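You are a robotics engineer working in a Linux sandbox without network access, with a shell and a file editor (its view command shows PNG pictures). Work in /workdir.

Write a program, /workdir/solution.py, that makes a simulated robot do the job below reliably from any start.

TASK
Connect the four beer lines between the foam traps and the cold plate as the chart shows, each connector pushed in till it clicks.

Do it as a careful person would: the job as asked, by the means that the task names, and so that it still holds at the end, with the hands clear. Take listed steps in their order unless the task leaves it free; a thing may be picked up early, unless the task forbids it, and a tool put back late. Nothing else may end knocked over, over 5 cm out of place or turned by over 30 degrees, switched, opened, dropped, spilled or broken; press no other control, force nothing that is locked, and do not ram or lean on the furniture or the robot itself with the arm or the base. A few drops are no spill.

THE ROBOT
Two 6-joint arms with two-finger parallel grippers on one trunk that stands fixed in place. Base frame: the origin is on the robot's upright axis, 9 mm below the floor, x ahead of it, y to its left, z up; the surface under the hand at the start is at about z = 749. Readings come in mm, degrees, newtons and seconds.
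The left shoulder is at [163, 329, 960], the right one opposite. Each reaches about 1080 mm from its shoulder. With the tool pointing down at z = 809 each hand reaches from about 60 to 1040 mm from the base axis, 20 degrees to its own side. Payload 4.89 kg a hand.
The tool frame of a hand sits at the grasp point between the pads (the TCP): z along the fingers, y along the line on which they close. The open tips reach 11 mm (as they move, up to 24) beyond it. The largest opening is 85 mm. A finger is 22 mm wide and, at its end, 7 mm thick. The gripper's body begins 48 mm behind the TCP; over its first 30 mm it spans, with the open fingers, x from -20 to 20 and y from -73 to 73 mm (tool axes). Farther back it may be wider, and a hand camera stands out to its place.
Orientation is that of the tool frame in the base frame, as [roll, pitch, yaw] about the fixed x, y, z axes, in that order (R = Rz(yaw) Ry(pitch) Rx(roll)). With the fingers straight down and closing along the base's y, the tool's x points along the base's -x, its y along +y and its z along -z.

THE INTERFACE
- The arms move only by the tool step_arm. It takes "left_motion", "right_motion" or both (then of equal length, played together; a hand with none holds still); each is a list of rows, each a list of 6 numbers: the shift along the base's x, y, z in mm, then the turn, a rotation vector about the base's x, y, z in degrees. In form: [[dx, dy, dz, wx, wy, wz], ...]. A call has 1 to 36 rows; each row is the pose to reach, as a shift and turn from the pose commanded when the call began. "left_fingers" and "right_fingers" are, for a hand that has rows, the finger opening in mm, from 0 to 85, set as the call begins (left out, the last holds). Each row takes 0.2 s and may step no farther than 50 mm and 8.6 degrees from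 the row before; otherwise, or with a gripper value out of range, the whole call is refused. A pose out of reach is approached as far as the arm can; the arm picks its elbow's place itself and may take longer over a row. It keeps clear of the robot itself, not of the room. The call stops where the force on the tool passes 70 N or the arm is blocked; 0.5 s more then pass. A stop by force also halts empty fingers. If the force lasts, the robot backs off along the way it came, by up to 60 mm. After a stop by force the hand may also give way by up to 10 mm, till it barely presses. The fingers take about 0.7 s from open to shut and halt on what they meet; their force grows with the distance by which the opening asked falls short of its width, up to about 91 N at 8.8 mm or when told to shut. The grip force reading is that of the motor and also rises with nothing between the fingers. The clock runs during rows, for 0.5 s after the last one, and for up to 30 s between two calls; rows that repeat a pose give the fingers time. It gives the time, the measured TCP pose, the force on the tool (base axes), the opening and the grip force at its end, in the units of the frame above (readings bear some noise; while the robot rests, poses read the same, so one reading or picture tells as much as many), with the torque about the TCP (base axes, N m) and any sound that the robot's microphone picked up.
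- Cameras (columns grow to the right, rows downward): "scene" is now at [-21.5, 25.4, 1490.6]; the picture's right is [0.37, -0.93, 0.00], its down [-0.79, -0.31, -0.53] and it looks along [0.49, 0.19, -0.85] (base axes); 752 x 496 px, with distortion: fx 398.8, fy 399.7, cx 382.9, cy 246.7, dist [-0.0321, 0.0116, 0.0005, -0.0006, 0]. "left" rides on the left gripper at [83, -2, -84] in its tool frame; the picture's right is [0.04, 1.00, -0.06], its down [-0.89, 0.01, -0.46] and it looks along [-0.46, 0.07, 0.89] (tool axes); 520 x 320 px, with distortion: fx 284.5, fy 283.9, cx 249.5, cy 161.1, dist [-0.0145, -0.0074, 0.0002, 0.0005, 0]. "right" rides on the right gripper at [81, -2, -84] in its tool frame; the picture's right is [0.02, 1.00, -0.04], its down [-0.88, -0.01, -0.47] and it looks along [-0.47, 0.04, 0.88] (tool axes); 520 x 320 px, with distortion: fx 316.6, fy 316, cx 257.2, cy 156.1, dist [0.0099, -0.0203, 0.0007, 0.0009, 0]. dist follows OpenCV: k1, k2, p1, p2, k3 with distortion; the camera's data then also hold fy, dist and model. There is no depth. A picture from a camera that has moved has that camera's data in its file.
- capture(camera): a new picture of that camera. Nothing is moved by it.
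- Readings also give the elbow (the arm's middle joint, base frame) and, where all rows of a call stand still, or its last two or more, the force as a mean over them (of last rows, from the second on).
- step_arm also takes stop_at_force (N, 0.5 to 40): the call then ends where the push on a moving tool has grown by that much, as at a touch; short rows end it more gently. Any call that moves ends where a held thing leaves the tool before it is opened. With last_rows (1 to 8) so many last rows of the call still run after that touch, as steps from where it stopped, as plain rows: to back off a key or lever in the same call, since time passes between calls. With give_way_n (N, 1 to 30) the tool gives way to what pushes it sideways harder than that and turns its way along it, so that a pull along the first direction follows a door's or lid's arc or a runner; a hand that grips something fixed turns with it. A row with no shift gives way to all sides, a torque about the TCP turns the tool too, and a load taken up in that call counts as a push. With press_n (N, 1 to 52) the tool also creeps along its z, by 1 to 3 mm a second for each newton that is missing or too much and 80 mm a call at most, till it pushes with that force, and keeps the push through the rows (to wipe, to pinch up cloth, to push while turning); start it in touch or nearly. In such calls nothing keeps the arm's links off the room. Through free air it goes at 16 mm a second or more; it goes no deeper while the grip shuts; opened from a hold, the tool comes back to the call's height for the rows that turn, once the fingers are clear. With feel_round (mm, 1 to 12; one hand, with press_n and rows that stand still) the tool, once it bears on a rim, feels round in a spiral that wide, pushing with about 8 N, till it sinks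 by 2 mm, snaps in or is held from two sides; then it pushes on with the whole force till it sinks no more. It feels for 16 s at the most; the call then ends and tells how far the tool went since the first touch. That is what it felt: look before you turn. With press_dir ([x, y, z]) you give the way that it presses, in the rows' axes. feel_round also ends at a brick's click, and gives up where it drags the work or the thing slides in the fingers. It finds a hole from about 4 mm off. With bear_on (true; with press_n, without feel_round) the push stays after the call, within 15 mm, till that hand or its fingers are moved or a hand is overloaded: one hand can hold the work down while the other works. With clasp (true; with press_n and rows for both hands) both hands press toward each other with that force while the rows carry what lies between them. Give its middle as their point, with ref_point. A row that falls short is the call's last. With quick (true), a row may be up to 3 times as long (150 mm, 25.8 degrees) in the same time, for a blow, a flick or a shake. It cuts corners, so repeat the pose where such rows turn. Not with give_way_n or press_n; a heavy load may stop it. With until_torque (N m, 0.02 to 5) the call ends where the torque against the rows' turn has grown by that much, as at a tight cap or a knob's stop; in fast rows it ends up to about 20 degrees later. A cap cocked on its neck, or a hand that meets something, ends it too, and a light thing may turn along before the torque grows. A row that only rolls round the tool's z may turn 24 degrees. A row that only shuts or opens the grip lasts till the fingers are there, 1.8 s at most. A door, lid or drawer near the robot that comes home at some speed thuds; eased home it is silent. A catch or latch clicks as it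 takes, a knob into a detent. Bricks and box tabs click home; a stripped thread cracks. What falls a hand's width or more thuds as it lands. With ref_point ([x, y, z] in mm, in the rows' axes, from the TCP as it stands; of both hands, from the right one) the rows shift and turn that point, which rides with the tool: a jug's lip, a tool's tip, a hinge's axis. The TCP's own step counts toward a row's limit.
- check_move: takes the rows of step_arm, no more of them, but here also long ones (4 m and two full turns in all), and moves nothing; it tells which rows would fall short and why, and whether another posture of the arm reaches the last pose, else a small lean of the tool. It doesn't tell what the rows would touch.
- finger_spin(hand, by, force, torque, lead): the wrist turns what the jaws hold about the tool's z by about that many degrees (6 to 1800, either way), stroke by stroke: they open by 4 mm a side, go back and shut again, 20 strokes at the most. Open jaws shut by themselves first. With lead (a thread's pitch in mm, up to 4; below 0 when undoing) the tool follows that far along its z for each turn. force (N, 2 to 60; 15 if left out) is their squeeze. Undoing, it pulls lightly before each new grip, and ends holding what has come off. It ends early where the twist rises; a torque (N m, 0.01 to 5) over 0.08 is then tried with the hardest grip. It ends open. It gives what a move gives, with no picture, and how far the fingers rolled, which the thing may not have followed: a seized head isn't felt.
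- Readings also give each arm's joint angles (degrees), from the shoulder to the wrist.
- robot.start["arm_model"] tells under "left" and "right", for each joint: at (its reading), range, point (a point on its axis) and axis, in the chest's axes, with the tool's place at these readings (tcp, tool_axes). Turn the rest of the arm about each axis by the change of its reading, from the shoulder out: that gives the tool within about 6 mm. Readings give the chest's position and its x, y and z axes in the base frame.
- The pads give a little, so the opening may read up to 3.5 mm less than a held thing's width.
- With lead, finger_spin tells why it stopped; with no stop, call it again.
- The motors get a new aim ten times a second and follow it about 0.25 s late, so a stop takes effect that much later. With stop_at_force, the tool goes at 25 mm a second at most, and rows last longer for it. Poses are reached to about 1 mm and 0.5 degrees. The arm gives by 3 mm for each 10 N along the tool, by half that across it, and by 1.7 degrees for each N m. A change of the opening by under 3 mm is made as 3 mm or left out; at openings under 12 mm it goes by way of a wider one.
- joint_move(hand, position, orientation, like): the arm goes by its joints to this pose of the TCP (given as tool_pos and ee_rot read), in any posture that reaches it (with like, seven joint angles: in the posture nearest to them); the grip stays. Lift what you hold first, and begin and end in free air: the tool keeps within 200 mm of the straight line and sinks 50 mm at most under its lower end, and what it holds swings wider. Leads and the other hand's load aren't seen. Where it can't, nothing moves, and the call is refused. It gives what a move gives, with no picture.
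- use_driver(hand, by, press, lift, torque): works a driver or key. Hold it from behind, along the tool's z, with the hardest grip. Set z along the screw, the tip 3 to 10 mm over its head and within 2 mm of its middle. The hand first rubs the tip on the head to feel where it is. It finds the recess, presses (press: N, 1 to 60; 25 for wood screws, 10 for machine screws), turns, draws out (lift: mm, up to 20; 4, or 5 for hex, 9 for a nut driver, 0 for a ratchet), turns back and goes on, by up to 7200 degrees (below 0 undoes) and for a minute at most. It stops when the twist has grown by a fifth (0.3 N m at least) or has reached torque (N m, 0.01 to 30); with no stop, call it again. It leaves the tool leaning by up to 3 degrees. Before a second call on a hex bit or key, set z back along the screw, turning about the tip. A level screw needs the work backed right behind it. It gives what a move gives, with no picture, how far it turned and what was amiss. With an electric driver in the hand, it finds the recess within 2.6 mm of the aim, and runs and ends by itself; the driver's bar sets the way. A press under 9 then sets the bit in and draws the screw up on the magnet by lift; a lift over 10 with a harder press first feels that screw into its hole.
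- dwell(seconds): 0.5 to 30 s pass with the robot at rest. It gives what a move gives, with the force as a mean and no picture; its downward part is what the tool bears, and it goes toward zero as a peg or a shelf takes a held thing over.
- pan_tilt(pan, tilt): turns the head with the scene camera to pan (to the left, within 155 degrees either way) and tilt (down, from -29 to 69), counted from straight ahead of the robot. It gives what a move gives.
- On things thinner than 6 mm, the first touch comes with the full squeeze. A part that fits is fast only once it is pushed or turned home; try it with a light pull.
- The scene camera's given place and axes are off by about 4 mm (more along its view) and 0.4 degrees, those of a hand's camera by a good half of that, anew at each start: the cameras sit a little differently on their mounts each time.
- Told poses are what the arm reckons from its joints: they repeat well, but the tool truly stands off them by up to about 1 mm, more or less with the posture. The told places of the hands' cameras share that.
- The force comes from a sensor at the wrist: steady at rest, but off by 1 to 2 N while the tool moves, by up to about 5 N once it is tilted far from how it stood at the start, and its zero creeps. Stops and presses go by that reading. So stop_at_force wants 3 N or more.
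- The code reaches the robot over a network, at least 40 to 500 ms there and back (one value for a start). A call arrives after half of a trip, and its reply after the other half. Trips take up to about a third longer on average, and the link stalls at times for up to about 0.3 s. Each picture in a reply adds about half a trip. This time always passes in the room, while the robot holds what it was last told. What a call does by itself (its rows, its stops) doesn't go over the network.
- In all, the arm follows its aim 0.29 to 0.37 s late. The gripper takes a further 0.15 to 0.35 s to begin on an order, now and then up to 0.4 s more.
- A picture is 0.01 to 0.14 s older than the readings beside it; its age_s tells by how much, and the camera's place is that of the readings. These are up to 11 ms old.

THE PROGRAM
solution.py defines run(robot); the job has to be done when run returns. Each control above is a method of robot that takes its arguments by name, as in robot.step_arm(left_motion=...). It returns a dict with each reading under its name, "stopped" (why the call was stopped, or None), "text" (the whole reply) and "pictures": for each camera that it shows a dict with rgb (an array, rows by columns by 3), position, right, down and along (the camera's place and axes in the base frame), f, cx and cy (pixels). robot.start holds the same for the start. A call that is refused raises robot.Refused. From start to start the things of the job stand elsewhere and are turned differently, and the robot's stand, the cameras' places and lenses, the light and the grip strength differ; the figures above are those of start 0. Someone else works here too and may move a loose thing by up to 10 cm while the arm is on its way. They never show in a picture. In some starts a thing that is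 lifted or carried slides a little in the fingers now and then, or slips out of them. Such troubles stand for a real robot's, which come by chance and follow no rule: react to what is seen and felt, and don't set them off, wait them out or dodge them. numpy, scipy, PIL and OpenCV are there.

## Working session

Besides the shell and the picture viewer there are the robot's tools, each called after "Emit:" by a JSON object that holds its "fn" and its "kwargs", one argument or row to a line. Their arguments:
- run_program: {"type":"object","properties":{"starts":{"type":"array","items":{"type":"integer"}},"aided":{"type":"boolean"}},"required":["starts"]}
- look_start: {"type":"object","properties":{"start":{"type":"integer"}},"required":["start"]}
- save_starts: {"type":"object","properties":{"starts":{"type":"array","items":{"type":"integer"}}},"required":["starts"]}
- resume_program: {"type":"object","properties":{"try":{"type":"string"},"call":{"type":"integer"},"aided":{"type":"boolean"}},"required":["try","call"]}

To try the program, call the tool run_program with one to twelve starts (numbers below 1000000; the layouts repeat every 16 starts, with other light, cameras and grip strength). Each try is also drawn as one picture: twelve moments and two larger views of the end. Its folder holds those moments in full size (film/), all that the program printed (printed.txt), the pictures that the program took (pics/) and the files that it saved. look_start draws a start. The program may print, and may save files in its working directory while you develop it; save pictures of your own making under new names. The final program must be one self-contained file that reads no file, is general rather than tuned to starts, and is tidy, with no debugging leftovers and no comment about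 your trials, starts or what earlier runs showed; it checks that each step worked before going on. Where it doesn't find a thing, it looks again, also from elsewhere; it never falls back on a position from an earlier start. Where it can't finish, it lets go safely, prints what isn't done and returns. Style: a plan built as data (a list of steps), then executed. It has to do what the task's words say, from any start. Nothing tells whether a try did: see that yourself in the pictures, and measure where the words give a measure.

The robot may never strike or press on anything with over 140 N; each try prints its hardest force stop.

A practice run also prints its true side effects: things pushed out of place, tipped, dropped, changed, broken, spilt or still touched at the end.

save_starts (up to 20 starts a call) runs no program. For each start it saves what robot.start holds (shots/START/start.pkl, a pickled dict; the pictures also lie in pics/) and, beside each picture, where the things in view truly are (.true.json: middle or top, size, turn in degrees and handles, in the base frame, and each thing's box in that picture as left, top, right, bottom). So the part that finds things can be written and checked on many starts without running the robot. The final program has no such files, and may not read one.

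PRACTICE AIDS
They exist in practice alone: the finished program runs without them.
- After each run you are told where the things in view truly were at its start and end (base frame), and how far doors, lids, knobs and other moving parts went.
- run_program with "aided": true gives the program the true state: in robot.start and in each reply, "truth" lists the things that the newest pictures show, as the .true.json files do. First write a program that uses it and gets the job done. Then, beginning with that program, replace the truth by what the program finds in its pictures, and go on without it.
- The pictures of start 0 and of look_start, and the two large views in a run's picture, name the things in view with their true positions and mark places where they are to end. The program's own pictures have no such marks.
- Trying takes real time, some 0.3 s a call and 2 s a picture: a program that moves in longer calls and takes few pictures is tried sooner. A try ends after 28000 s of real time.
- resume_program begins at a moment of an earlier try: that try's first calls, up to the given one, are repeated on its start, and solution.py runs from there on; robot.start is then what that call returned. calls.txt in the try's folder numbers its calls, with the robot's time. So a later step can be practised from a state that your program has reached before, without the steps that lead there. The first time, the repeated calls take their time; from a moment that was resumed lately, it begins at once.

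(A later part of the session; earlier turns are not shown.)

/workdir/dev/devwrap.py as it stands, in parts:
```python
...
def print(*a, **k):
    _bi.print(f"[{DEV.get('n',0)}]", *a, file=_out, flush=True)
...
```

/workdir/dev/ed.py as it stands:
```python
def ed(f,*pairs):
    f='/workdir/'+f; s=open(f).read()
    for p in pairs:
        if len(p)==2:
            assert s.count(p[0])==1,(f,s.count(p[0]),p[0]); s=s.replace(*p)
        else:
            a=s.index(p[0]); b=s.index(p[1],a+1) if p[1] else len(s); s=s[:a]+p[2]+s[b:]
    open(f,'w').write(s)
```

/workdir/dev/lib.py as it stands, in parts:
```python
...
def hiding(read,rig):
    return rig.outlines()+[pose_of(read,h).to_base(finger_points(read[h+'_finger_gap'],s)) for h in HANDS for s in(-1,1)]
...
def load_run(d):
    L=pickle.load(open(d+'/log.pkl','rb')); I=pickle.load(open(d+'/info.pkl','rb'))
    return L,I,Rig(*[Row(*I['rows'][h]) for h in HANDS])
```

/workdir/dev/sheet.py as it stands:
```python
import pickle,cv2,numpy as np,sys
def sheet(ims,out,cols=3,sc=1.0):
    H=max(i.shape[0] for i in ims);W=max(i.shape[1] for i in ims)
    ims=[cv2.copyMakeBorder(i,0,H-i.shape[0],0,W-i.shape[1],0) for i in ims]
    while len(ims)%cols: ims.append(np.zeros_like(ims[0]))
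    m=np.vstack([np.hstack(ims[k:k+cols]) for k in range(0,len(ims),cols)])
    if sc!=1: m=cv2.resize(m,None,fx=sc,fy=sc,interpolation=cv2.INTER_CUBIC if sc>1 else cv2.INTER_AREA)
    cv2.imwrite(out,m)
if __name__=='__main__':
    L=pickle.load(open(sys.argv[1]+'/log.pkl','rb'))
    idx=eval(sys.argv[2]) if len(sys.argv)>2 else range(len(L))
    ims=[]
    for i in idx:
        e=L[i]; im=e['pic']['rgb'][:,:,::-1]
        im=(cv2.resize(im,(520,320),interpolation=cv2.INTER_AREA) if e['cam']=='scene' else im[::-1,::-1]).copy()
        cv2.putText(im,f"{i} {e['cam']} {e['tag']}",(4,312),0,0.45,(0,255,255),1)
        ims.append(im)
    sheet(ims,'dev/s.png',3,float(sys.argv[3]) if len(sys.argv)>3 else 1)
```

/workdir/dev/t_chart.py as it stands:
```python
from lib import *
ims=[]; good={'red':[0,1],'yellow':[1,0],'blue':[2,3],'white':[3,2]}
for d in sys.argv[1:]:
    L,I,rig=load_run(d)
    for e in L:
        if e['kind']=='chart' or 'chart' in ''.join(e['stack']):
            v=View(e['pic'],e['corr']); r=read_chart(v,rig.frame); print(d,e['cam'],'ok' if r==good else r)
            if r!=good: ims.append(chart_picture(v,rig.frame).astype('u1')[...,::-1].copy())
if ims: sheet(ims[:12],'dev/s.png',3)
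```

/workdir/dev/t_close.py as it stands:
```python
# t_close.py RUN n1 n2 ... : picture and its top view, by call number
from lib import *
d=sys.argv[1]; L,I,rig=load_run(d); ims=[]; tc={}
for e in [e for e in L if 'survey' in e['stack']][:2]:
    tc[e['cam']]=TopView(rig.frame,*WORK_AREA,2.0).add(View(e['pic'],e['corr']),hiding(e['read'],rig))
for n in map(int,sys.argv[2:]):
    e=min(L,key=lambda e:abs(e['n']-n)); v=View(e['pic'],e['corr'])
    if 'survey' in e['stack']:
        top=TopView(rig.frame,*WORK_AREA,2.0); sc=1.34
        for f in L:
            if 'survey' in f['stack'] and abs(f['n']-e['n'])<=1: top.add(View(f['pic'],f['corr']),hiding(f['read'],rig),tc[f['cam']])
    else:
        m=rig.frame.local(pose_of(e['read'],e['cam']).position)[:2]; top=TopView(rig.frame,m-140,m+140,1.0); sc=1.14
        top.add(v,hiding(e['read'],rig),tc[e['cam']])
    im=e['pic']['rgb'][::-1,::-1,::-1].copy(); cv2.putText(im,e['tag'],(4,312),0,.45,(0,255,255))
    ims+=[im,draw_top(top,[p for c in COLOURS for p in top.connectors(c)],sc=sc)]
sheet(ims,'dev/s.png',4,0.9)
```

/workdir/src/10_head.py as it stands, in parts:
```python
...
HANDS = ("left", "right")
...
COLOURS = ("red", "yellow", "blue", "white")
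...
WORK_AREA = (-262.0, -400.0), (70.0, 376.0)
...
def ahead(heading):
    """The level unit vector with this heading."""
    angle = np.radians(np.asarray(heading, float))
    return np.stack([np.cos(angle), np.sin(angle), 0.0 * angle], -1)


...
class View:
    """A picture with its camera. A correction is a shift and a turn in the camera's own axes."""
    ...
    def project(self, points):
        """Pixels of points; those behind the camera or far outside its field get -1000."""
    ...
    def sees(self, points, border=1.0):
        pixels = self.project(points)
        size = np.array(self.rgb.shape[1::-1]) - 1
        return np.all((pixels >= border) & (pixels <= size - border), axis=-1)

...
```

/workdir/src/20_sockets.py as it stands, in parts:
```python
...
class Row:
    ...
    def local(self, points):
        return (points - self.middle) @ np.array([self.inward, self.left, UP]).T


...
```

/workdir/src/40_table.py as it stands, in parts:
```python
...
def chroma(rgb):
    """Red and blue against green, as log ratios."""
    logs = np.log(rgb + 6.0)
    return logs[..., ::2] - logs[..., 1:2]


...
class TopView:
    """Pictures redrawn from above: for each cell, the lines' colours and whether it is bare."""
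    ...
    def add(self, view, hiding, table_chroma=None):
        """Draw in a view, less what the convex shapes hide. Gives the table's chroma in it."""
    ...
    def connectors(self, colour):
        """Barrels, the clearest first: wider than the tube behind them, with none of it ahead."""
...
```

```bash
cd /workdir && cut -c1-220 runs/012_start0/out.txt | sed -n 1,75p; python3 dev/t_close.py runs/012_start0 63 71 135 160 195 211
```

```text
[0] STEP find the foam traps and the cold plate
[1] STEP measure the foam traps' sockets
[21] left 6 20 [498.9 386.7 788.4] 1.2 49.63 0.06
[24] STEP measure the cold plate's sockets
[47] right 7 23 [503.4 126.9 788.7] 1.1 49.56 0.08
[50] STEP read the chart
[54] {'red': [0, 1], 'yellow': [1, 0], 'blue': [2, 3], 'white': [3, 2]}
[54] STEP connect the lines
[60]   red left (array([-117.8,  229.2,    7.8]), 92, 1.48) 56
[60]   red right (array([ -80.5, -258.7,    7.8]), -93, 1.5) 56
[60]   yellow left (array([-212.1,  190.7,    7.8]), 73, 1.44) 56
[60]   yellow right (array([-227.4, -295.5,    7.8]), -94, 1.28) 56
[60]   blue left (array([-32.7, 271.5,   7.8]), 83, 1.53) 56
[60]   blue right (array([ -20.5, -215. ,    7.8]), -81, 1.53) 56
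[60]   white left (array([-163.5,  297.2,    7.8]), 88, 1.43) 56
[60]   white right (array([-181. , -191.7,    7.8]), -94, 1.25) 56
[60]   plan red 4.2 [(11.0, 0.1), (11.0, 0.1)] []
[60]   plan yellow 12.5 [None, (11.0, 0.2)] [('right', 7.8, 11.0, 2.1)]
[60]   plan blue 2.4 [(11.0, 2.7), None] [('right', 7.8, 11.0, 3.5)]
[60]   plan white 6.2 [(11.0, 0.9), (11.0, 0.1)] []
[60] STEP take the blue line's connector for socket 4
[63]   close None None [([464.0, 528.0, 757.0], 90), ([485.0, 39.0, 757.0], 90)]
[63] Trying again: could not take the blue line's connector for socket 4: it is not there
[68]   red left (array([-117.8,  229.1,    7.8]), 92, 1.48) 56
[68]   red right (array([ -80.4, -258.5,    7.8]), -92, 1.49) 56
[68]   yellow left (array([-212.1,  190.6,    7.8]), 73, 1.44) 56
[68]   yellow right (array([-227.2, -295.4,    7.8]), -95, 1.27) 56
[68]   blue left (array([-32.7, 271.4,   7.8]), 83, 1.53) 56
[68]   blue right (array([ -20.5, -214.8,    7.8]), -81, 1.53) 56
[68]   white left (array([-163.4,  297.2,    7.8]), 88, 1.43) 56
[68]   white right (array([-180.8, -191.6,    7.8]), -94, 1.25) 56
[68]   plan red 4.2 [(11.0, 0.1), (11.0, 0.1)] []
[68]   plan yellow 12.5 [None, (11.0, 0.1)] [('right', 7.8, 11.0, 2.1)]
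[68]   plan blue 5.5 [(11.0, 2.7), None] [('right', 3.5, 11.0, 5.6)]
[68]   plan white 6.2 [(11.0, 0.9), (11.0, 0.1)] []
[68] STEP take the red line's connector for ALE
[71]   close None None [([379.0, 485.0, 757.0], 90), ([425.0, -5.0, 757.0], 90)]
[71] Trying again: could not take the red line's connector for ALE: it is not there
[76]   red left (array([-118. ,  228.9,    7.8]), 92, 1.5) 56
[76]   red right (array([ -80.4, -258.5,    7.8]), -93, 1.49) 56
[76]   yellow left (array([-212.3,  190.4,    7.8]), 73, 1.44) 56
[76]   yellow right (array([-227.1, -295.4,    7.8]), -95, 1.27) 56
[76]   blue left (array([-33. , 270.9,   7.8]), 83, 1.52) 56
[76]   blue right (array([ -20.5, -214.8,    7.8]), -81, 1.53) 56
[76]   white left (array([-163.9,  296.8,    7.8]), 87, 1.42) 56
[76]   white right (array([-180.8, -191.7,    7.8]), -94, 1.24) 56
[76]   plan red 9.2 [None, (11.0, 0.1)] [('left', 7.8, 11.0, 0.1)]
[76]   plan yellow 12.4 [None, (11.0, 0.1)] [('right', 7.8, 11.0, 2.1)]
[76]   plan blue 5.4 [(11.0, 2.7), None] [('right', 3.5, 11.0, 5.6)]
[76]   plan white 6.2 [(11.0, 0.9), (11.0, 0.1)] []
[76] STEP take the blue line's connector for socket 4
[79]   close (array([479.3,  79.7, 752.4]), array([0.5, 0.1, 0. ]), -8, 0.92) (11.0, 13.0, 2.6) [([464.0, 528.0, 757.0], 90), ([485.0, 39.0, 757.0], 90)]
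[83]   took 0.3 5.1 [0.  1.  0.8] [-0.1  0.2  0.4  0.3  0.1  0.1]
[83] STEP lay the blue line's connector for socket 4 in the clear
[85]   lay [-138.2 -187.3   28.7] [-105.6   20.5    0.    -0.    -0.    -7.6]
[94]   red left (array([-118.1,  228.9,    7.8]), 93, 1.5) 56
[94]   red right (array([ -80.5, -258.6,    7.8]), -92, 1.48) 56
[94]   yellow left (array([-212.4,  190.5,    7.8]), 73, 1.45) 56
[94]   yellow right (array([-227.4, -295.2,    7.8]), -94, 1.29) 56
[94]   blue left (array([-29.4, 278.7,   7.8]), 73, 1.49) 56
[94]   blue right (array([-135.2, -193.6,    7.8]), -92, 1.4) 56
[94]   white left (array([-163.9,  296.9,    7.8]), 86, 1.43) 56
[94]   white right (array([-180.8, -191.6,    7.8]), -94, 1.29) 56
[94]   plan red 10.0 [None, (11.0, 0.1)] [('left', 7.8, 11.0, 0.1)]
[94]   plan yellow 12.3 [None, (11.0, 0.2)] [('right', 7.8, 11.0, 2.1)]
[94]   plan blue 0.5 [(16, 1.9), (11.0, 0.1)] []
[94]   plan white 6.2 [(11.0, 0.9), (11.0, 0.1)] []
[94] STEP take the blue line's connector for PORTER
[97]   close (array([467. , 535.1, 756.7]), array([0.1, 0.2, 0. ]), 0, 1.47) (16, 29.6, 1.9) [([467.0, 536.0, 757.0], 90), ([370.0, 58.0, 757.0], 90)]
[99]   took 5.7 29.2 [ 0.8 -0.3  0.4] [-0.9 -1.2  5.7 -0.  -0.2  0.1]
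[101] Trying again: could not take the blue line's connector for PORTER: the fingers stand 29 mm apart, 6 mm above their place
[106]   red left (array([-117.9,  229.1,    7.8]), 92, 1.49) 56
[106]   red right (array([ -80.4, -258.8,    7.8]), -93, 1.49) 56
[106]   yellow left (array([-212. ,  190.7,    7.8]), 73, 1.44) 56
[106]   yellow right (array([-227.4, -295.2,    7.8]), -94, 1.28) 56
```

View /workdir/dev/s.png

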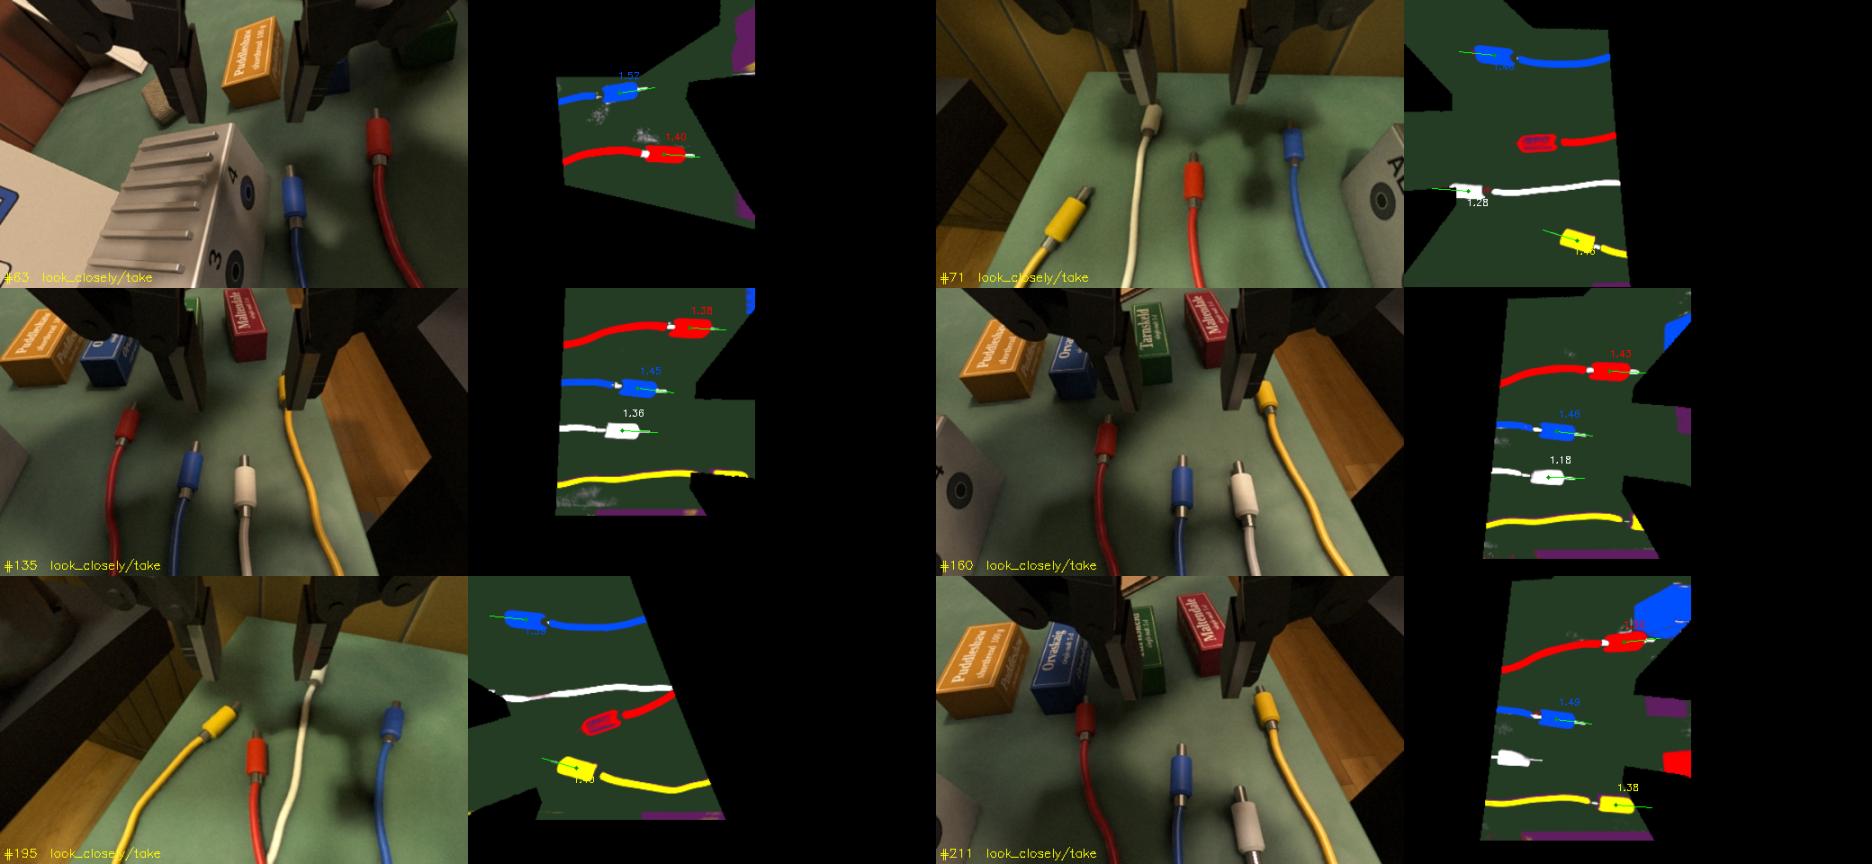

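```bash
cd /workdir && cat > dev/t_px.py <<'E'
from lib import *
d=sys.argv[1]; L,I,rig=load_run(d)
for n in map(int,sys.argv[2:]):
    e=min(L,key=lambda e:abs(e['n']-n)); v=View(e['pic'],e['corr'])
    for t in e['truth']:
        if 'connector' in t['name'] and v.sees(np.array(t['centre'])):
            p=v.project(np.array(t['centre'])).astype(int)
            print(n,t['name'],[tuple(x) for x in e['pic']['rgb'][p[1],p[0]-9:p[0]+10:3]])
E
PYTHONPATH=dev python3 dev/t_px.py runs/012_start0 71 195; python3 dev/t_close.py runs/012_start4 71 164 189 216; cp dev/s.png dev/s2.png; sed -n '/connect the lines/,$p' runs/012_start1/out.txt | grep -v "^\[[0-9]*\]   \(red\|yellow\|blue\|white\)" | cut -c1-200 | head -50
```

```text
[54] STEP connect the lines
[60]   plan red 11.6 [(11.0, 0.1), (11.0, 0.1)] [('left', 7.8, 33, 5.4)]
[60]   plan yellow 15.1 [None, (11.0, 3.6)] [('right', 7.8, 11.0, 5.1)]
[60]   plan blue 8.3 [None, (11.0, 2.0)] [('left', 7.8, 33, 5.4), ('right', 7.8, 11.0, 0.1)]
[60]   plan white 11.1 [None, (11.0, 0.1)] [('right', 7.8, 11.0, 4.4)]
[60] STEP take the red line's connector for socket 2
[63]   close (array([353.1,   1.7, 746.4]), array([-0.6, -1.6,  0. ]), 1, 1.51) (11.0, 29.6, 0.1) [([357.0, 492.0, 747.0], 90), ([353.0, 1.0, 747.0], 90)]
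[67]   took 0.5 16.1 [0.  0.9 1.8] [ 0.3  0.1  0.4  0.4 -0.  -0. ]
[67] STEP lay the red line's connector for socket 2 in the clear
[69]   lay [-107.   -92.8   26.8] [ 0.4 99.   0.  -0.   0.   6.7]
[78]   plan red 16.9 [None, (11.0, 0.1)] [('left', 3.5, 22, 5.6), ('left', 7.8, 33, 5.4)]
[78]   plan yellow 14.9 [None, (11.0, 3.1)] [('right', 7.8, 11.0, 5.3)]
[78]   plan blue 3.2 [None, (11.0, 2.0)] [('left', 7.8, 33, 5.4)]
[78]   plan white 11.1 [None, (11.0, 0.1)] [('right', 7.8, 11.0, 4.5)]
[78] STEP take the blue line's connector for PORTER
[81]   close None None [([435.0, 418.0, 747.0], 90), ([424.0, -73.0, 747.0], 90)]
[81] Trying again: could not take the blue line's connector for PORTER: it is not there
[86]   plan red 10.9 [None, (11.0, 0.1)] [('left', 3.5, 22, 5.1)]
[86]   plan yellow 15.5 [None, (11.0, 3.9)] [('right', 7.8, 11.0, 5.4)]
[86]   plan blue 5.4 [None, (11.0, 2.0)] [('left', 3.5, 22, 6.0)]
[86]   plan white 11.2 [None, (11.0, 0.1)] [('right', 7.8, 11.0, 4.7)]
[86] STEP take the blue line's connector for PORTER
[89]   close (array([428. , 377.5, 742.1]), array([ 0.5, -0.1,  0. ]), 0, 0.84) (11.0, 14.0, 3.3) [([435.0, 418.0, 747.0], 90), ([424.0, -73.0, 747.0], 90)]
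[93]   took 0.3 5.3 [ 1.3 -0.7  1.1] [ 0.3  0.1  0.4  0.  -0.1  0. ]
[93] STEP lay the blue line's connector for PORTER in the clear
[95]   lay [-79.6  89.7  28.6] [ -48.2 -121.3    0.    -0.     0.    -8.4]
[104]   plan red 11.0 [None, (11.0, 4.3)] [('left', 3.5, 22, 5.1)]
[104]   plan yellow 15.5 [None, (11.0, 3.9)] [('right', 7.8, 11.0, 5.4)]
[104]   plan blue 3.4 [(11.0, 0.1), None] [('right', 7.8, 11.0, 2.3)]
[104]   plan white 11.2 [None, (11.0, 0.1)] [('left', 7.8, 11.0, 4.7)]
[104] STEP take the blue line's connector for socket 4
[107]   close (array([ 451.5, -171.9,  746.4]), array([ 8.7, -3.9,  0. ]), -18, 1.17) (11.0, 21.6, 3.2) [([386.0, 296.0, 747.0], 90), ([454.0, -176.0, 747.0], 90)]
[109]   took 10.3 21.1 [-6.2  1.  12.7] [ 0.2  1.5 10.3 -0.2 -0.1 -0. ]
[111] Trying again: could not take the blue line's connector for socket 4: the fingers stand 21 mm apart, 10 mm above their place
[116]   plan red 10.9 [None, (11.0, 4.1)] [('left', 3.5, 22, 5.1)]
[116]   plan yellow 15.3 [None, (11.0, 4.0)] [('right', 7.8, 11.0, 5.3)]
[116]   plan blue 2.8 [(11.0, 0.1), (11.0, 3.1)] []
[116]   plan white 11.1 [None, (11.0, 0.1)] [('left', 7.8, 11.0, 4.5)]
[116] STEP take the blue line's connector for PORTER
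[119]   close (array([385.4, 295.2, 746.4]), array([-0.,  2.,  0.]), 0, 1.37) (11.0, 29.6, 0.1) [([386.0, 296.0, 747.0], 90), ([456.0, -175.0, 747.0], 90)]
[123]   took -0.6 16.1 [ 0.9 -0.6  0.7] [-0.3  0.4  0.  -0.  -0.2 -0.1]
[124] STEP take the blue line's connector for socket 4
[127]   close (array([ 455.5, -175.2,  746.4]), array([ 8.2, -8. ,  0. ]), -9, 1.41) (11.0, 21.6, 0.7) [([385.0, 296.0, 747.0], 90), ([456.0, -175.0, 747.0], 90)]
[129]   took 8.5 21.6 [-0.9  0.   2. ] [ 0.1  1.5  8.5 -0.2 -0.4  0.3]
[131] Trying again: could not take the blue line's connector for socket 4: the fingers stand 22 mm apart, 9 mm above their place
[133]   lay [-72.3   5.4  26.1] [  3.5 -86.   -0.2  -0.    0.   -0.8]
[145]   plan red 14.4 [None, None] [('left', 3.5, 22, 5.1), ('right', 7.8, 0, 4.0)]
[145]   plan yellow 15.6 [None, (11.0, 4.2)] [('right', 7.8, 11.0, 5.3)]
[145]   plan blue 13.9 [None, None] [('left', 7.8, 0, 4.0), ('right', 3.5, 11.0, 4.9)]
[145]   plan white 13.2 [None, (11.0, 0.1)] [('right', 7.8, 11.0, 4.5)]Traceback (most recent call last):
  File "/workdir/dev/t_px.py", line 1, in <module>
    from lib import *
  File "/workdir/dev/lib.py", line 3, in <module>
    exec(compile(''.join(open(f).read() for f in sorted(glob.glob('/workdir/src/*.py'))),'src','exec'))
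    ~~~~^^^^^^^^^^^^^^^^^^^^^^^^^^^^^^^^^^^^^^^^^^^^^^^^^^^^^^^^^^^^^^^^^^^^^^^^^^^^^^^^^^^^^^^^^^^^^^^
  File "src", line 12, in <module>
ModuleNotFoundError: No module named 'cv2'
```

View /workdir/dev/s2.png

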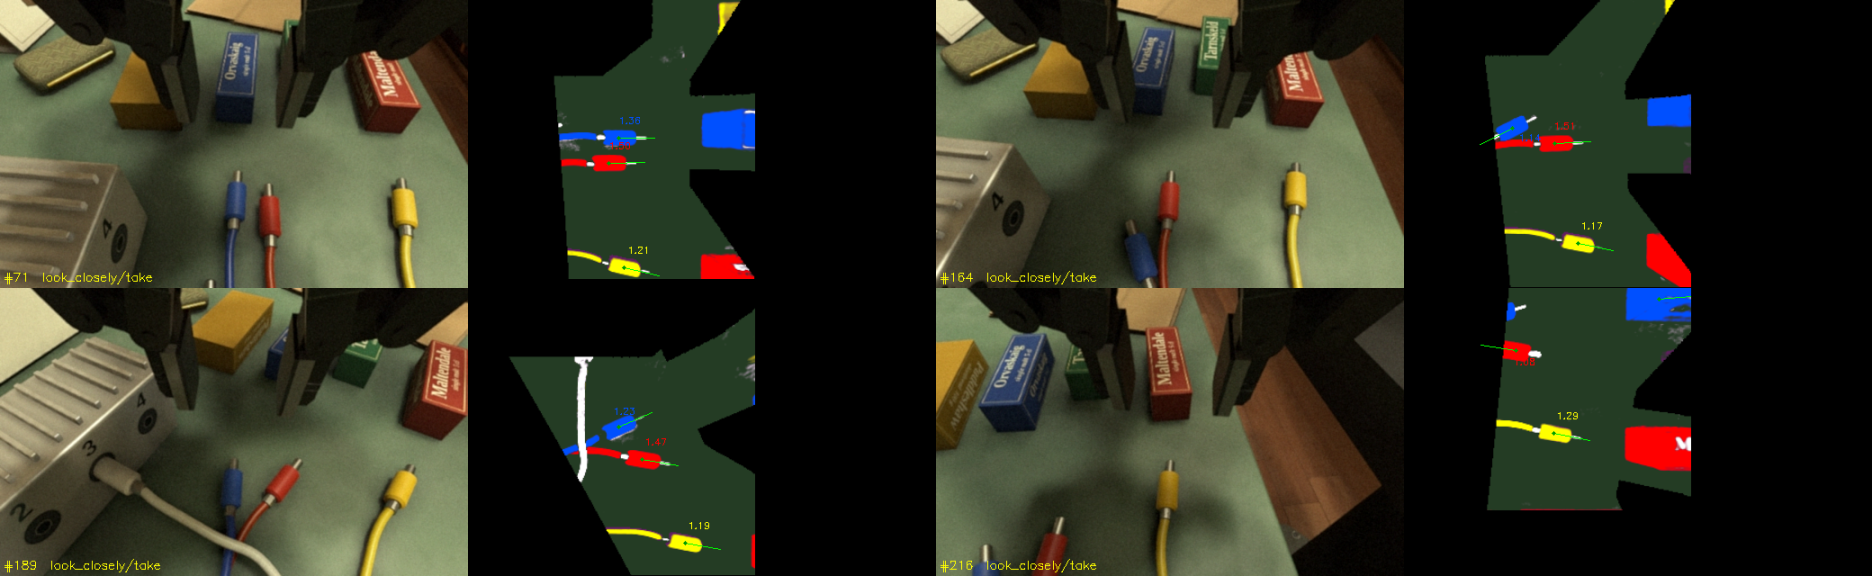

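```bash
cd /workdir && python3 dev/t_px.py runs/012_start0 71 195 | grep -v "white\|blue"; cat > dev/calls.py <<'E'
from lib import *
d=sys.argv[1]; L,I,rig=load_run(d); a,b=map(int,sys.argv[2:4])
for c in I['calls']:
    if a<=c['n']<=b:
        r=c['read']
        for h in HANDS:
            if h+'_motion' in c['kw']:
                print(c['n'],'/'.join(c['stack'][:2]),h[0],np.array(c['kw'][h+'_motion']),{k[:4]:v for k,v in c['kw'].items() if 'motion' not in k},'->',rig.frame.local(np.array(r[h+'_tool_pos'])),np.array(r[h+'_ft_force']),r[h+'_finger_gap'],r.get('heard') or '',(r['stopped'] or '')[:int(sys.argv[4]) if len(sys.argv)>4 else 30])
E
python3 dev/calls.py runs/012_start0 98 100 300; grep -h "push\|held\|pull" runs/012_start0/out.txt | grep -v STEP | cut -c1-200; echo;  grep -h "push\|held\|pull" runs/012_start13/out.txt | grep -v STEP | cut -c1-200 | grep -B3 -A8 "push+" | head -30
```

```text
71 red connector [(123, 31, 4), (160, 31, 0), (181, 42, 6), (193, 47, 13), (189, 44, 9), (191, 44, 9), (169, 48, 12)]
71 yellow connector [(131, 101, 4), (170, 131, 2), (191, 149, 0), (205, 158, 3), (219, 172, 16), (226, 179, 21), (225, 177, 13)]
195 red connector [(112, 35, 8), (167, 39, 4), (192, 41, 5), (204, 45, 8), (210, 51, 11), (207, 49, 9), (190, 43, 5)]
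195 yellow connector [(139, 104, 4), (186, 142, 2), (212, 165, 1), (230, 179, 0), (240, 186, 1), (245, 193, 2), (250, 195, 3)]
98 take/execute l [  0.    0.3 -85.   -0.   -0.   -0.4] {'left': 29.6} -> [-40.2 269.1  44. ] [ 1.  -0.3  1.7] 29.2  
99 take/execute l [  4.6   3.7 -14.9   0.    0.1  -0.2] {'stop': 7} -> [-36.5 271.5  34.8] [ 0.8 -0.3  0.4] 29.2  stopped in row 6 (left hand): the force on the tool changed by as much as was asked; the commanded pose now lies on the row's line, as far along as the tool got
100 set_fingers/rise l [0. 0. 0. 0. 0. 0.] {'left': 29.6} -> [-36.5 271.4  34.7] [ 0.7 -0.2  0.4] 29.2  
[267]   held [462.8 311.7 789. ] [([463.0, 312.0, 790.0], 93), ([454.0, 102.0, 833.0], 90)] [ 0.3 -0.3  0.6]
[271]   push 4.2 11.0 [ 0.6 -1.  -4. ] [] [11.  -0.1 -0.9]
[272]   push+ 11.2 [-27.1  -1.2   1.4] []
[273]   push+ 14.1 [-33.5   1.2   3.8] []
[274]   push+ 15.9 [-44.1   1.1   7.9] ['snap']
[275]   pull 0.6 [ 6.7 -1.7 -6.8] ['snap']
[283]   held [466.1 101.5 787.9] [([488.0, 312.0, 788.0], 92), ([467.0, 102.0, 788.0], 90)] [ 0.2  0.  -0.6]
[289]   push 5.3 11.1 [-0.9 -0.3 -0.2] [] [11.1 -0.1 -0. ]
[290]   push+ 12.5 [-25.5  -6.1   5.9] []
[291]   push+ 16.0 [-28.6  -7.1   5.3] ['snap']
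[292]   pull 0.5 [ 4.5 -0.7  0.1] ['snap']

[171]   pull 0.3 [ 4.7 -1.8 -1.1] ['snap']
[211]   held [914.  203.3 769.5] [([916.0, 202.0, 771.0], 87), ([744.0, -57.0, 816.0], 90)] [-0.8 -0.1  0.7]
[217]   push 5.7 11.8 [-2.3  0.4  2.3] [] [11.8  0.1  0.8]
[218]   push+ 12.0 [-32.9  13.5   4.7] []
[219]   push+ 12.2 [-40.1  17.9   5.9] []
[220]   push+ 12.6 [-43.2  18.    6.5] []
[221]   push+ 12.8 [-52.   23.1   7.8] []
[222]   push+ 12.9 [-48.8  22.1   7. ] []
[229]   push 2.8 15.8 [-2.7  0.8 -1.8] ['snap'] [15.8  0.2 -1.7]
[230]   pull 0.6 [ 5.6 -1.6 -4.9] ['snap']
[238]   held [754.6 -64.3 770.2] [([936.0, 189.0, 771.0], 90), ([755.0, -64.0, 771.0], 90)] [-0.5 -0.6 -0.1]
[244]   push 6.8 16.3 [-1.7  0.1  0. ] ['snap'] [16.3  0.2  0.1]
[245]   pull 0.1 [ 4.8 -2.1 -0.6] ['snap']
[276]   held [836.7  73.9 770.7] [([838.0, 73.0, 771.0], 90), ([717.0, -99.0, 815.0], 90)] [-0.7  0.   1.1]
[279]   push 6.9 15.5 [-1.8  1.4  1.8] ['snap'] [15.5  0.7  0.2]
[280]   pull 0.4 [ 4.7 -2.2 -0.2] ['snap']
```

```bash
cd /workdir && sed -n '/connect the lines/,$p' runs/012_start2/out.txt | cut -c1-170 | grep -v "held\|pull" | head -60; for s in 1 8; do grep -h "Trying" runs/012_start$s/out.txt | cut -c1-150 | uniq -c -f1; done
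```

```text
[51] STEP connect the lines
[57]   red left (array([ -8.7, 308.1,   7.8]), 70, 1.35) 56
[57]   red right (array([-141.7, -159.7,    7.8]), -108, 1.47) 56
[57]   yellow left (array([-215.2,  269.3,    7.8]), 86, 1.47) 56
[57]   yellow right (array([-211. , -217.2,    7.8]), -96, 1.45) 56
[57]   blue left (array([-72.5, 306.1,   7.8]), 96, 1.5) 56
[57]   blue right (array([ -83.2, -178.7,    7.8]), -87, 1.46) 56
[57]   white left (array([-111.7,  185.5,    7.8]), 73, 1.48) 56
[57]   white right (array([-143.5, -297.6,    7.8]), -89, 1.33) 56
[57]   plan red 11.1 [None, (11.0, 0.9)] [('left', 7.8, 33, 4.5), ('left', 7.8, 11.0, 0.1)]
[57]   plan yellow 7.6 [(16, 0.5), (11.0, 0.2)] []
[57]   plan blue 9.3 [(26, 1.4), (11.0, 0.1)] [('right', 7.8, 11.0, 0.9)]
[57]   plan white 15.7 [(11.0, 0.1), (11.0, 0.1)] [('right', 7.8, 11.0, 0.9), ('right', 7.8, 11.0, 0.1)]
[57] STEP take the yellow line's connector for PALE
[60]   close (array([674.3, 360.9, 744.5]), array([0.6, 0.8, 0. ]), -1, 1.53) (16, 29.6, 0.5) [([675.0, 361.0, 745.0], 90), ([567.0, -116.0, 745.0], 90)]
[64]   took 0.1 15.6 [ 0.6 -0.7 -0.3] [-0.1  0.2  0.1 -0.1  0.3  0.1]
[65] STEP take the yellow line's connector for socket 1
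[68]   close (array([ 567.1, -116.4,  744.5]), array([-0.8, -1.6,  0. ]), -2, 1.54) (11.0, 29.6, 0.7) [([675.0, 360.0, 745.0], 90), ([567.0, -116.0, 745.0], 90)]
[72]   took 0.6 15.6 [-1.1 -0.2  0.3] [ 0.4 -0.1  0.7  0.   0.1 -0.3]
[73] STEP carry the yellow line to its sockets
[77] STEP push home the yellow line's connector for PALE
[85]   push 7.2 16.4 [ 0.   1.  -1.4] ['snap'] [16.4 -0.2 -0.3]
[92] STEP push home the yellow line's connector for socket 1
[100]   push 11.6 16.5 [-1.9 -1.  -0.1] ['snap'] [16.5  0.9  0.3]
[109]   red left (array([ -8.1, 308.5,   7.8]), 70, 1.38) 56
[109]   red right (array([-141.7, -159.6,    7.8]), -109, 1.47) 56
[109]   blue left (array([-72.1, 306. ,   7.8]), 95, 1.51) 56
[109]   blue right (array([ -83.2, -178.7,    7.8]), -87, 1.46) 56
[109]   white left (array([-111.4,  185.1,    7.8]), 73, 1.48) 56
[109]   white right (array([-143.5, -297.6,    7.8]), -90, 1.3) 56
[109]   plan red 11.2 [None, (11.0, 1.0)] [('left', 7.8, 33, 4.5), ('left', 7.8, 11.0, 0.1)]
[109]   plan blue 11.6 [(26, 1.4), (11.0, 0.1)] [('right', 7.8, 11.0, 1.0)]
[109]   plan white 15.7 [(11.0, 0.1), (11.0, 0.1)] [('right', 7.8, 11.0, 1.0), ('right', 7.8, 11.0, 0.1)]
[109] STEP take the white line's connector for CIDER
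[112]   close (array([755.9, 256.7, 744.5]), array([0.1, 2. , 0. ]), -1, 1.49) (11.0, 29.6, 0.1) [([757.0, 256.0, 745.0], 90), ([615.0, -208.0, 745.0], 90)]
[117]   took 0.2 15.1 [ 0.5 -0.1  0.6] [-0.5 -0.5  0.2  0.1 -0.3  0. ]
[117] STEP lay the white line's connector for CIDER in the clear
[119]   lay [-168.6  172.4   26.6] [-55.4   3.3   0.   -0.   -0.    3.3]
[128]   red left (array([ -8.7, 307.5,   7.8]), 72, 1.33) 56
[128]   red right (array([-141.6, -159.6,    7.8]), -108, 1.47) 56
[128]   blue left (array([-72.4, 306. ,   7.8]), 96, 1.5) 56
[128]   blue right (array([ -83.2, -178.8,    7.8]), -87, 1.46) 56
[128]   white left (array([-168.3,  178.5,    7.8]), 82, 1.4) 56
[128]   white right (array([-143.2, -303. ,    7.8]), -87, 1.4) 56
[128]   plan red 5.9 [None, (11.0, 0.1)] [('left', 7.8, 33, 5.0)]
[128]   plan blue 11.1 [(26, 1.4), (11.0, 0.1)] [('right', 7.8, 11.0, 0.1)]
[128]   plan white 16.0 [(11.0, 0.1), (11.0, 0.1)] [('right', 7.8, 11.0, 0.1), ('right', 7.8, 11.0, 0.1)]
[128] STEP take the red line's connector for ALE
[128] Trying again: could not take the red line's connector for ALE: the left hand finds no free way
[130]   red left (array([ -8.6, 307.6,   7.8]), 71, 1.32) 56
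[130]   red right (array([-141.6, -159.7,    7.8]), -108, 1.47) 56
[130]   blue left (array([-72.4, 306. ,   7.8]), 96, 1.5) 56
[130]   blue right (array([ -83.2, -178.8,    7.8]), -87, 1.47) 56
[130]   white left (array([-168.3,  178.5,    7.8]), 82, 1.41) 56
[130]   white right (array([-143.2, -302.9,    7.8]), -87, 1.4) 56
[130]   plan red 6.0 [None, (11.0, 0.1)] [('left', 7.8, 33, 5.2)]
[130]   plan blue 11.1 [(26, 1.4), (11.0, 0.1)] [('right', 7.8, 11.0, 0.1)]
[130]   plan white 16.0 [(11.0, 0.1), (11.0, 0.1)] [('right', 7.8, 11.0, 0.1), ('right', 7.8, 11.0, 0.1)]
[130] STEP take the red line's connector for ALE
[130] Trying again: could not take the red line's connector for ALE: the left hand finds no free way
      1 [81] Trying again: could not take the blue line's connector for PORTER: it is not there
      1 [111] Trying again: could not take the blue line's connector for socket 4: the fingers stand 21 mm apart, 10 mm above their place
      1 [131] Trying again: could not take the blue line's connector for socket 4: the fingers stand 22 mm apart, 9 mm above their place
      7 [153] Trying again: could not take the white line's connector for CIDER: the right hand finds no free way
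      1 [68] Trying again: could not take the blue line's connector for socket 4: it is not there
     11 [89] Trying again: could not take the yellow line's connector for PALE: the right hand finds no free way
```

```bash
cd /workdir && cat > dev/t_reg.py <<'E'
# detection regression over all logged surveys and close looks with truth
from lib import *
miss=false=ok=0; err=[]
for d in sorted(glob.glob(sys.argv[1] if len(sys.argv)>1 else 'runs/01*')):
    try: L,I,rig=load_run(d)
    except Exception: continue
    tc={}
    S=[e for e in L if 'survey' in e['stack']]
    for a,b in zip(S[::2],S[1::2]):
        top=TopView(rig.frame,*WORK_AREA,2.0)
        for f in (a,b): tc[f['cam']]=top.add(View(f['pic'],f['corr']),hiding(f['read'],rig),tc.get(f['cam']))
        if not a['truth']: continue
        T={(t['name'],tuple(t['centre'])) for f in (a,b) for t in f['truth'] or [] if 'connector' in t['name']}
        for c in COLOURS:
            P=top.connectors(c)
            for n,p in T:
                p=np.array(p)
                if n.startswith(c) and p[2]<rig.table+25:
                    q=min(P,key=lambda q:np.linalg.norm(q.centre-p),default=None)
                    if q is None or np.linalg.norm((q.centre-p)[:2])>6: miss+=1; print('miss',d,a['n'],c,rig.frame.local(p),q and np.linalg.norm(q.centre-p).round())
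                    else: ok+=1; err.append([(q.centre-p)@ahead(q.heading),(q.centre-p)@ahead(q.heading+90),q.score])
print(ok,miss,np.mean(err,0).round(2),np.std(err,0).round(2),np.min(err,0))
E
python3 dev/t_reg.py | tail -12
PYTHONPATH=dev:$PYTHONPATH python3 - <<'E'
from ed import ed
ed('src/40_table.py',("    logs = np.log(rgb + 6.0)\n","    logs = np.log(rgb + 4.0 + 0.08 * rgb.max(-1, keepdims=True))\n"))
E
python3 dev/t_reg.py | tail -12; python3 dev/t_chart.py runs/01* | tail -12; cat src/45_chart.py | sed -n 1,70p
```

```text
miss runs/012_start1 154 blue [   4.3 -403.3    8.4] 471.0
miss runs/012_start1 164 red [-84.5 384.    8.4] 484.0
miss runs/012_start1 164 blue [   4.3 -403.3    8.4] 471.0
miss runs/012_start1 174 red [-84.5 384.    8.4] 484.0
miss runs/012_start1 174 blue [   4.3 -403.3    8.4] 471.0
miss runs/012_start1 184 red [-84.5 384.    8.4] 484.0
miss runs/012_start1 184 blue [   4.3 -403.3    8.4] 471.0
miss runs/012_start1 194 red [-84.5 384.    8.4] 484.0
miss runs/012_start1 194 blue [   4.3 -403.3    8.4] 471.0
miss runs/012_start1 204 red [-84.5 384.    8.4] 484.0
miss runs/012_start1 204 blue [   4.3 -403.3    8.4] 471.0
401 23 [-1.8 -0.1  1.4] [0.8 0.8 0.1] [-3.6 -2.5  1.1]
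miss runs/012_start1 154 blue [   4.3 -403.3    8.4] 471.0
miss runs/012_start1 164 red [-84.5 384.    8.4] 484.0
miss runs/012_start1 164 blue [   4.3 -403.3    8.4] 471.0
miss runs/012_start1 174 red [-84.5 384.    8.4] 484.0
miss runs/012_start1 174 blue [   4.3 -403.3    8.4] 471.0
miss runs/012_start1 184 red [-84.5 384.    8.4] 484.0
miss runs/012_start1 184 blue [   4.3 -403.3    8.4] 471.0
miss runs/012_start1 194 red [-84.5 384.    8.4] 484.0
miss runs/012_start1 194 blue [   4.3 -403.3    8.4] 471.0
miss runs/012_start1 204 red [-84.5 384.    8.4] 484.0
miss runs/012_start1 204 blue [   4.3 -403.3    8.4] 471.0
401 23 [-1.8 -0.1  1.4] [0.8 0.8 0.1] [-3.7 -2.5  1.1]
runs/011_start3 right None
runs/011_start3 scene ok
runs/012_start0 right ok
runs/012_start1 right ok
runs/012_start13 right ok
runs/012_start2 right ok
runs/012_start4 right ok
runs/012_start8 right ok
# --------------------------------------------------------------------------------------- chart

CHART_CELL = 1.5
CHART_SLOTS = np.array([0, 1, 2, 3, 4.55, 5.55, 6.55, 7.55])


def chart_picture(view, frame):
    """The view, redrawn on an upright plane behind the blocks."""
    left, up = np.meshgrid(np.arange(345, -400, -CHART_CELL), np.arange(340, 0, -CHART_CELL))
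    points = frame.point(CHART_SETBACK, left, up)
    rgb = np.dstack([view.sample(view.rgb[..., k], points) for k in range(3)])
    return rgb * view.sees(points)[..., None]


def line_tops(paint, paper):
    """Where a drawn line comes up from below and ends in a dot, the best first."""
    y, x = np.mgrid[-20:21, -20:21] * CHART_CELL
    distance = np.hypot(x, y)
    ring = (distance > 12) & (distance < 18) & (y < 6)
    parts = [(paint, distance < 7), (paint, (abs(x) < 3) & (y > 8) & (y < 24)),
             (paper, ring & (x < -8)), (paper, ring & (x > 8)),
             (1 - paint, ring & (abs(x) < 4))]
    score = np.prod([cv2.filter2D(image, -1, mask / mask.sum()) for image, mask in parts], axis=0)
    return [peak[::-1] for peak in peaks(cv2.GaussianBlur(score, (0, 0), 1.0), 0.2, 14)[:3]]


def outline_depth(light, spot):
    """How clearly a pale dot with a dark outline is drawn near a spot."""
    spokes = np.array([ahead(angle)[:2] for angle in range(150, 391, 20)])
    radii = np.arange(6, 12, 0.5) / CHART_CELL
    depths = []
    for shift in itertools.product(range(-3, 4), repeat=2):
        centre = spot + shift
        inside, rim = (ndimage.map_coordinates(light, p.T[::-1], order=1, mode="nearest")
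                       for p in (centre + 1.5 * spokes, centre + spokes[:, None] * radii[:, None]))
        depths.append(inside.min() - np.quantile(rim.min(0), 0.8))
    return max(depths)


def read_chart(view, frame):
    """For each colour, its foam trap and its cold plate socket (from the left), or None."""
    rgb = chart_picture(view, frame)
    smooth = cv2.GaussianBlur(rgb, (0, 0), 1.0)
    middle = smooth[60:170, 160:370].reshape(-1, 3)
    paper_rgb = np.median(middle[middle[:, 2] >= np.quantile(middle[:, 2], 0.6)], axis=0)
    tint = chroma(smooth) - chroma(paper_rgb)
    paper = ramp(np.linalg.norm(tint, axis=2), 0.4, 0.15) * (smooth[..., 1] > 0.3 * paper_rgb[1])
    tops = {colour: line_tops(paint, paper) for colour, paint in strong_colours(tint, 12).items()}
    light, best, best_depth = np.log(rgb.mean(2) + 6.0), None, 0.04
    for pairs in itertools.product(*(itertools.combinations(t, 2) for t in tops.values())):
        dots = sorted((*dot, colour) for colour, pair in zip(tops, pairs) for dot in pair)
        places, colours = np.array([dot[:2] for dot in dots]), [dot[2] for dot in dots]
        if len(set(colours[:3])) < 3:
            continue
        for white in itertools.product(range(4), range(4, 8)):
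            slots = [k for k in range(8) if k not in white]
            powers = np.vander(CHART_SLOTS - CHART_SLOTS.mean(), 3)
            terms = np.linalg.lstsq(powers[slots], places, rcond=None)[0]
            row, (bend, pitch, _) = powers @ terms, np.linalg.norm(terms, axis=1)
            if np.abs(row[slots] - places).max() > 0.11 * pitch or bend > 0.05 * pitch:
                continue
            depth = min(outline_depth(light, row[k]) for k in white)
            if depth > best_depth:
                names = dict(zip(slots, colours))
                best_depth, best = depth, {
                    colour: [k % 4 for k in range(8) if names.get(k, "white") == colour]
                    for colour in COLOURS}
    return best
```

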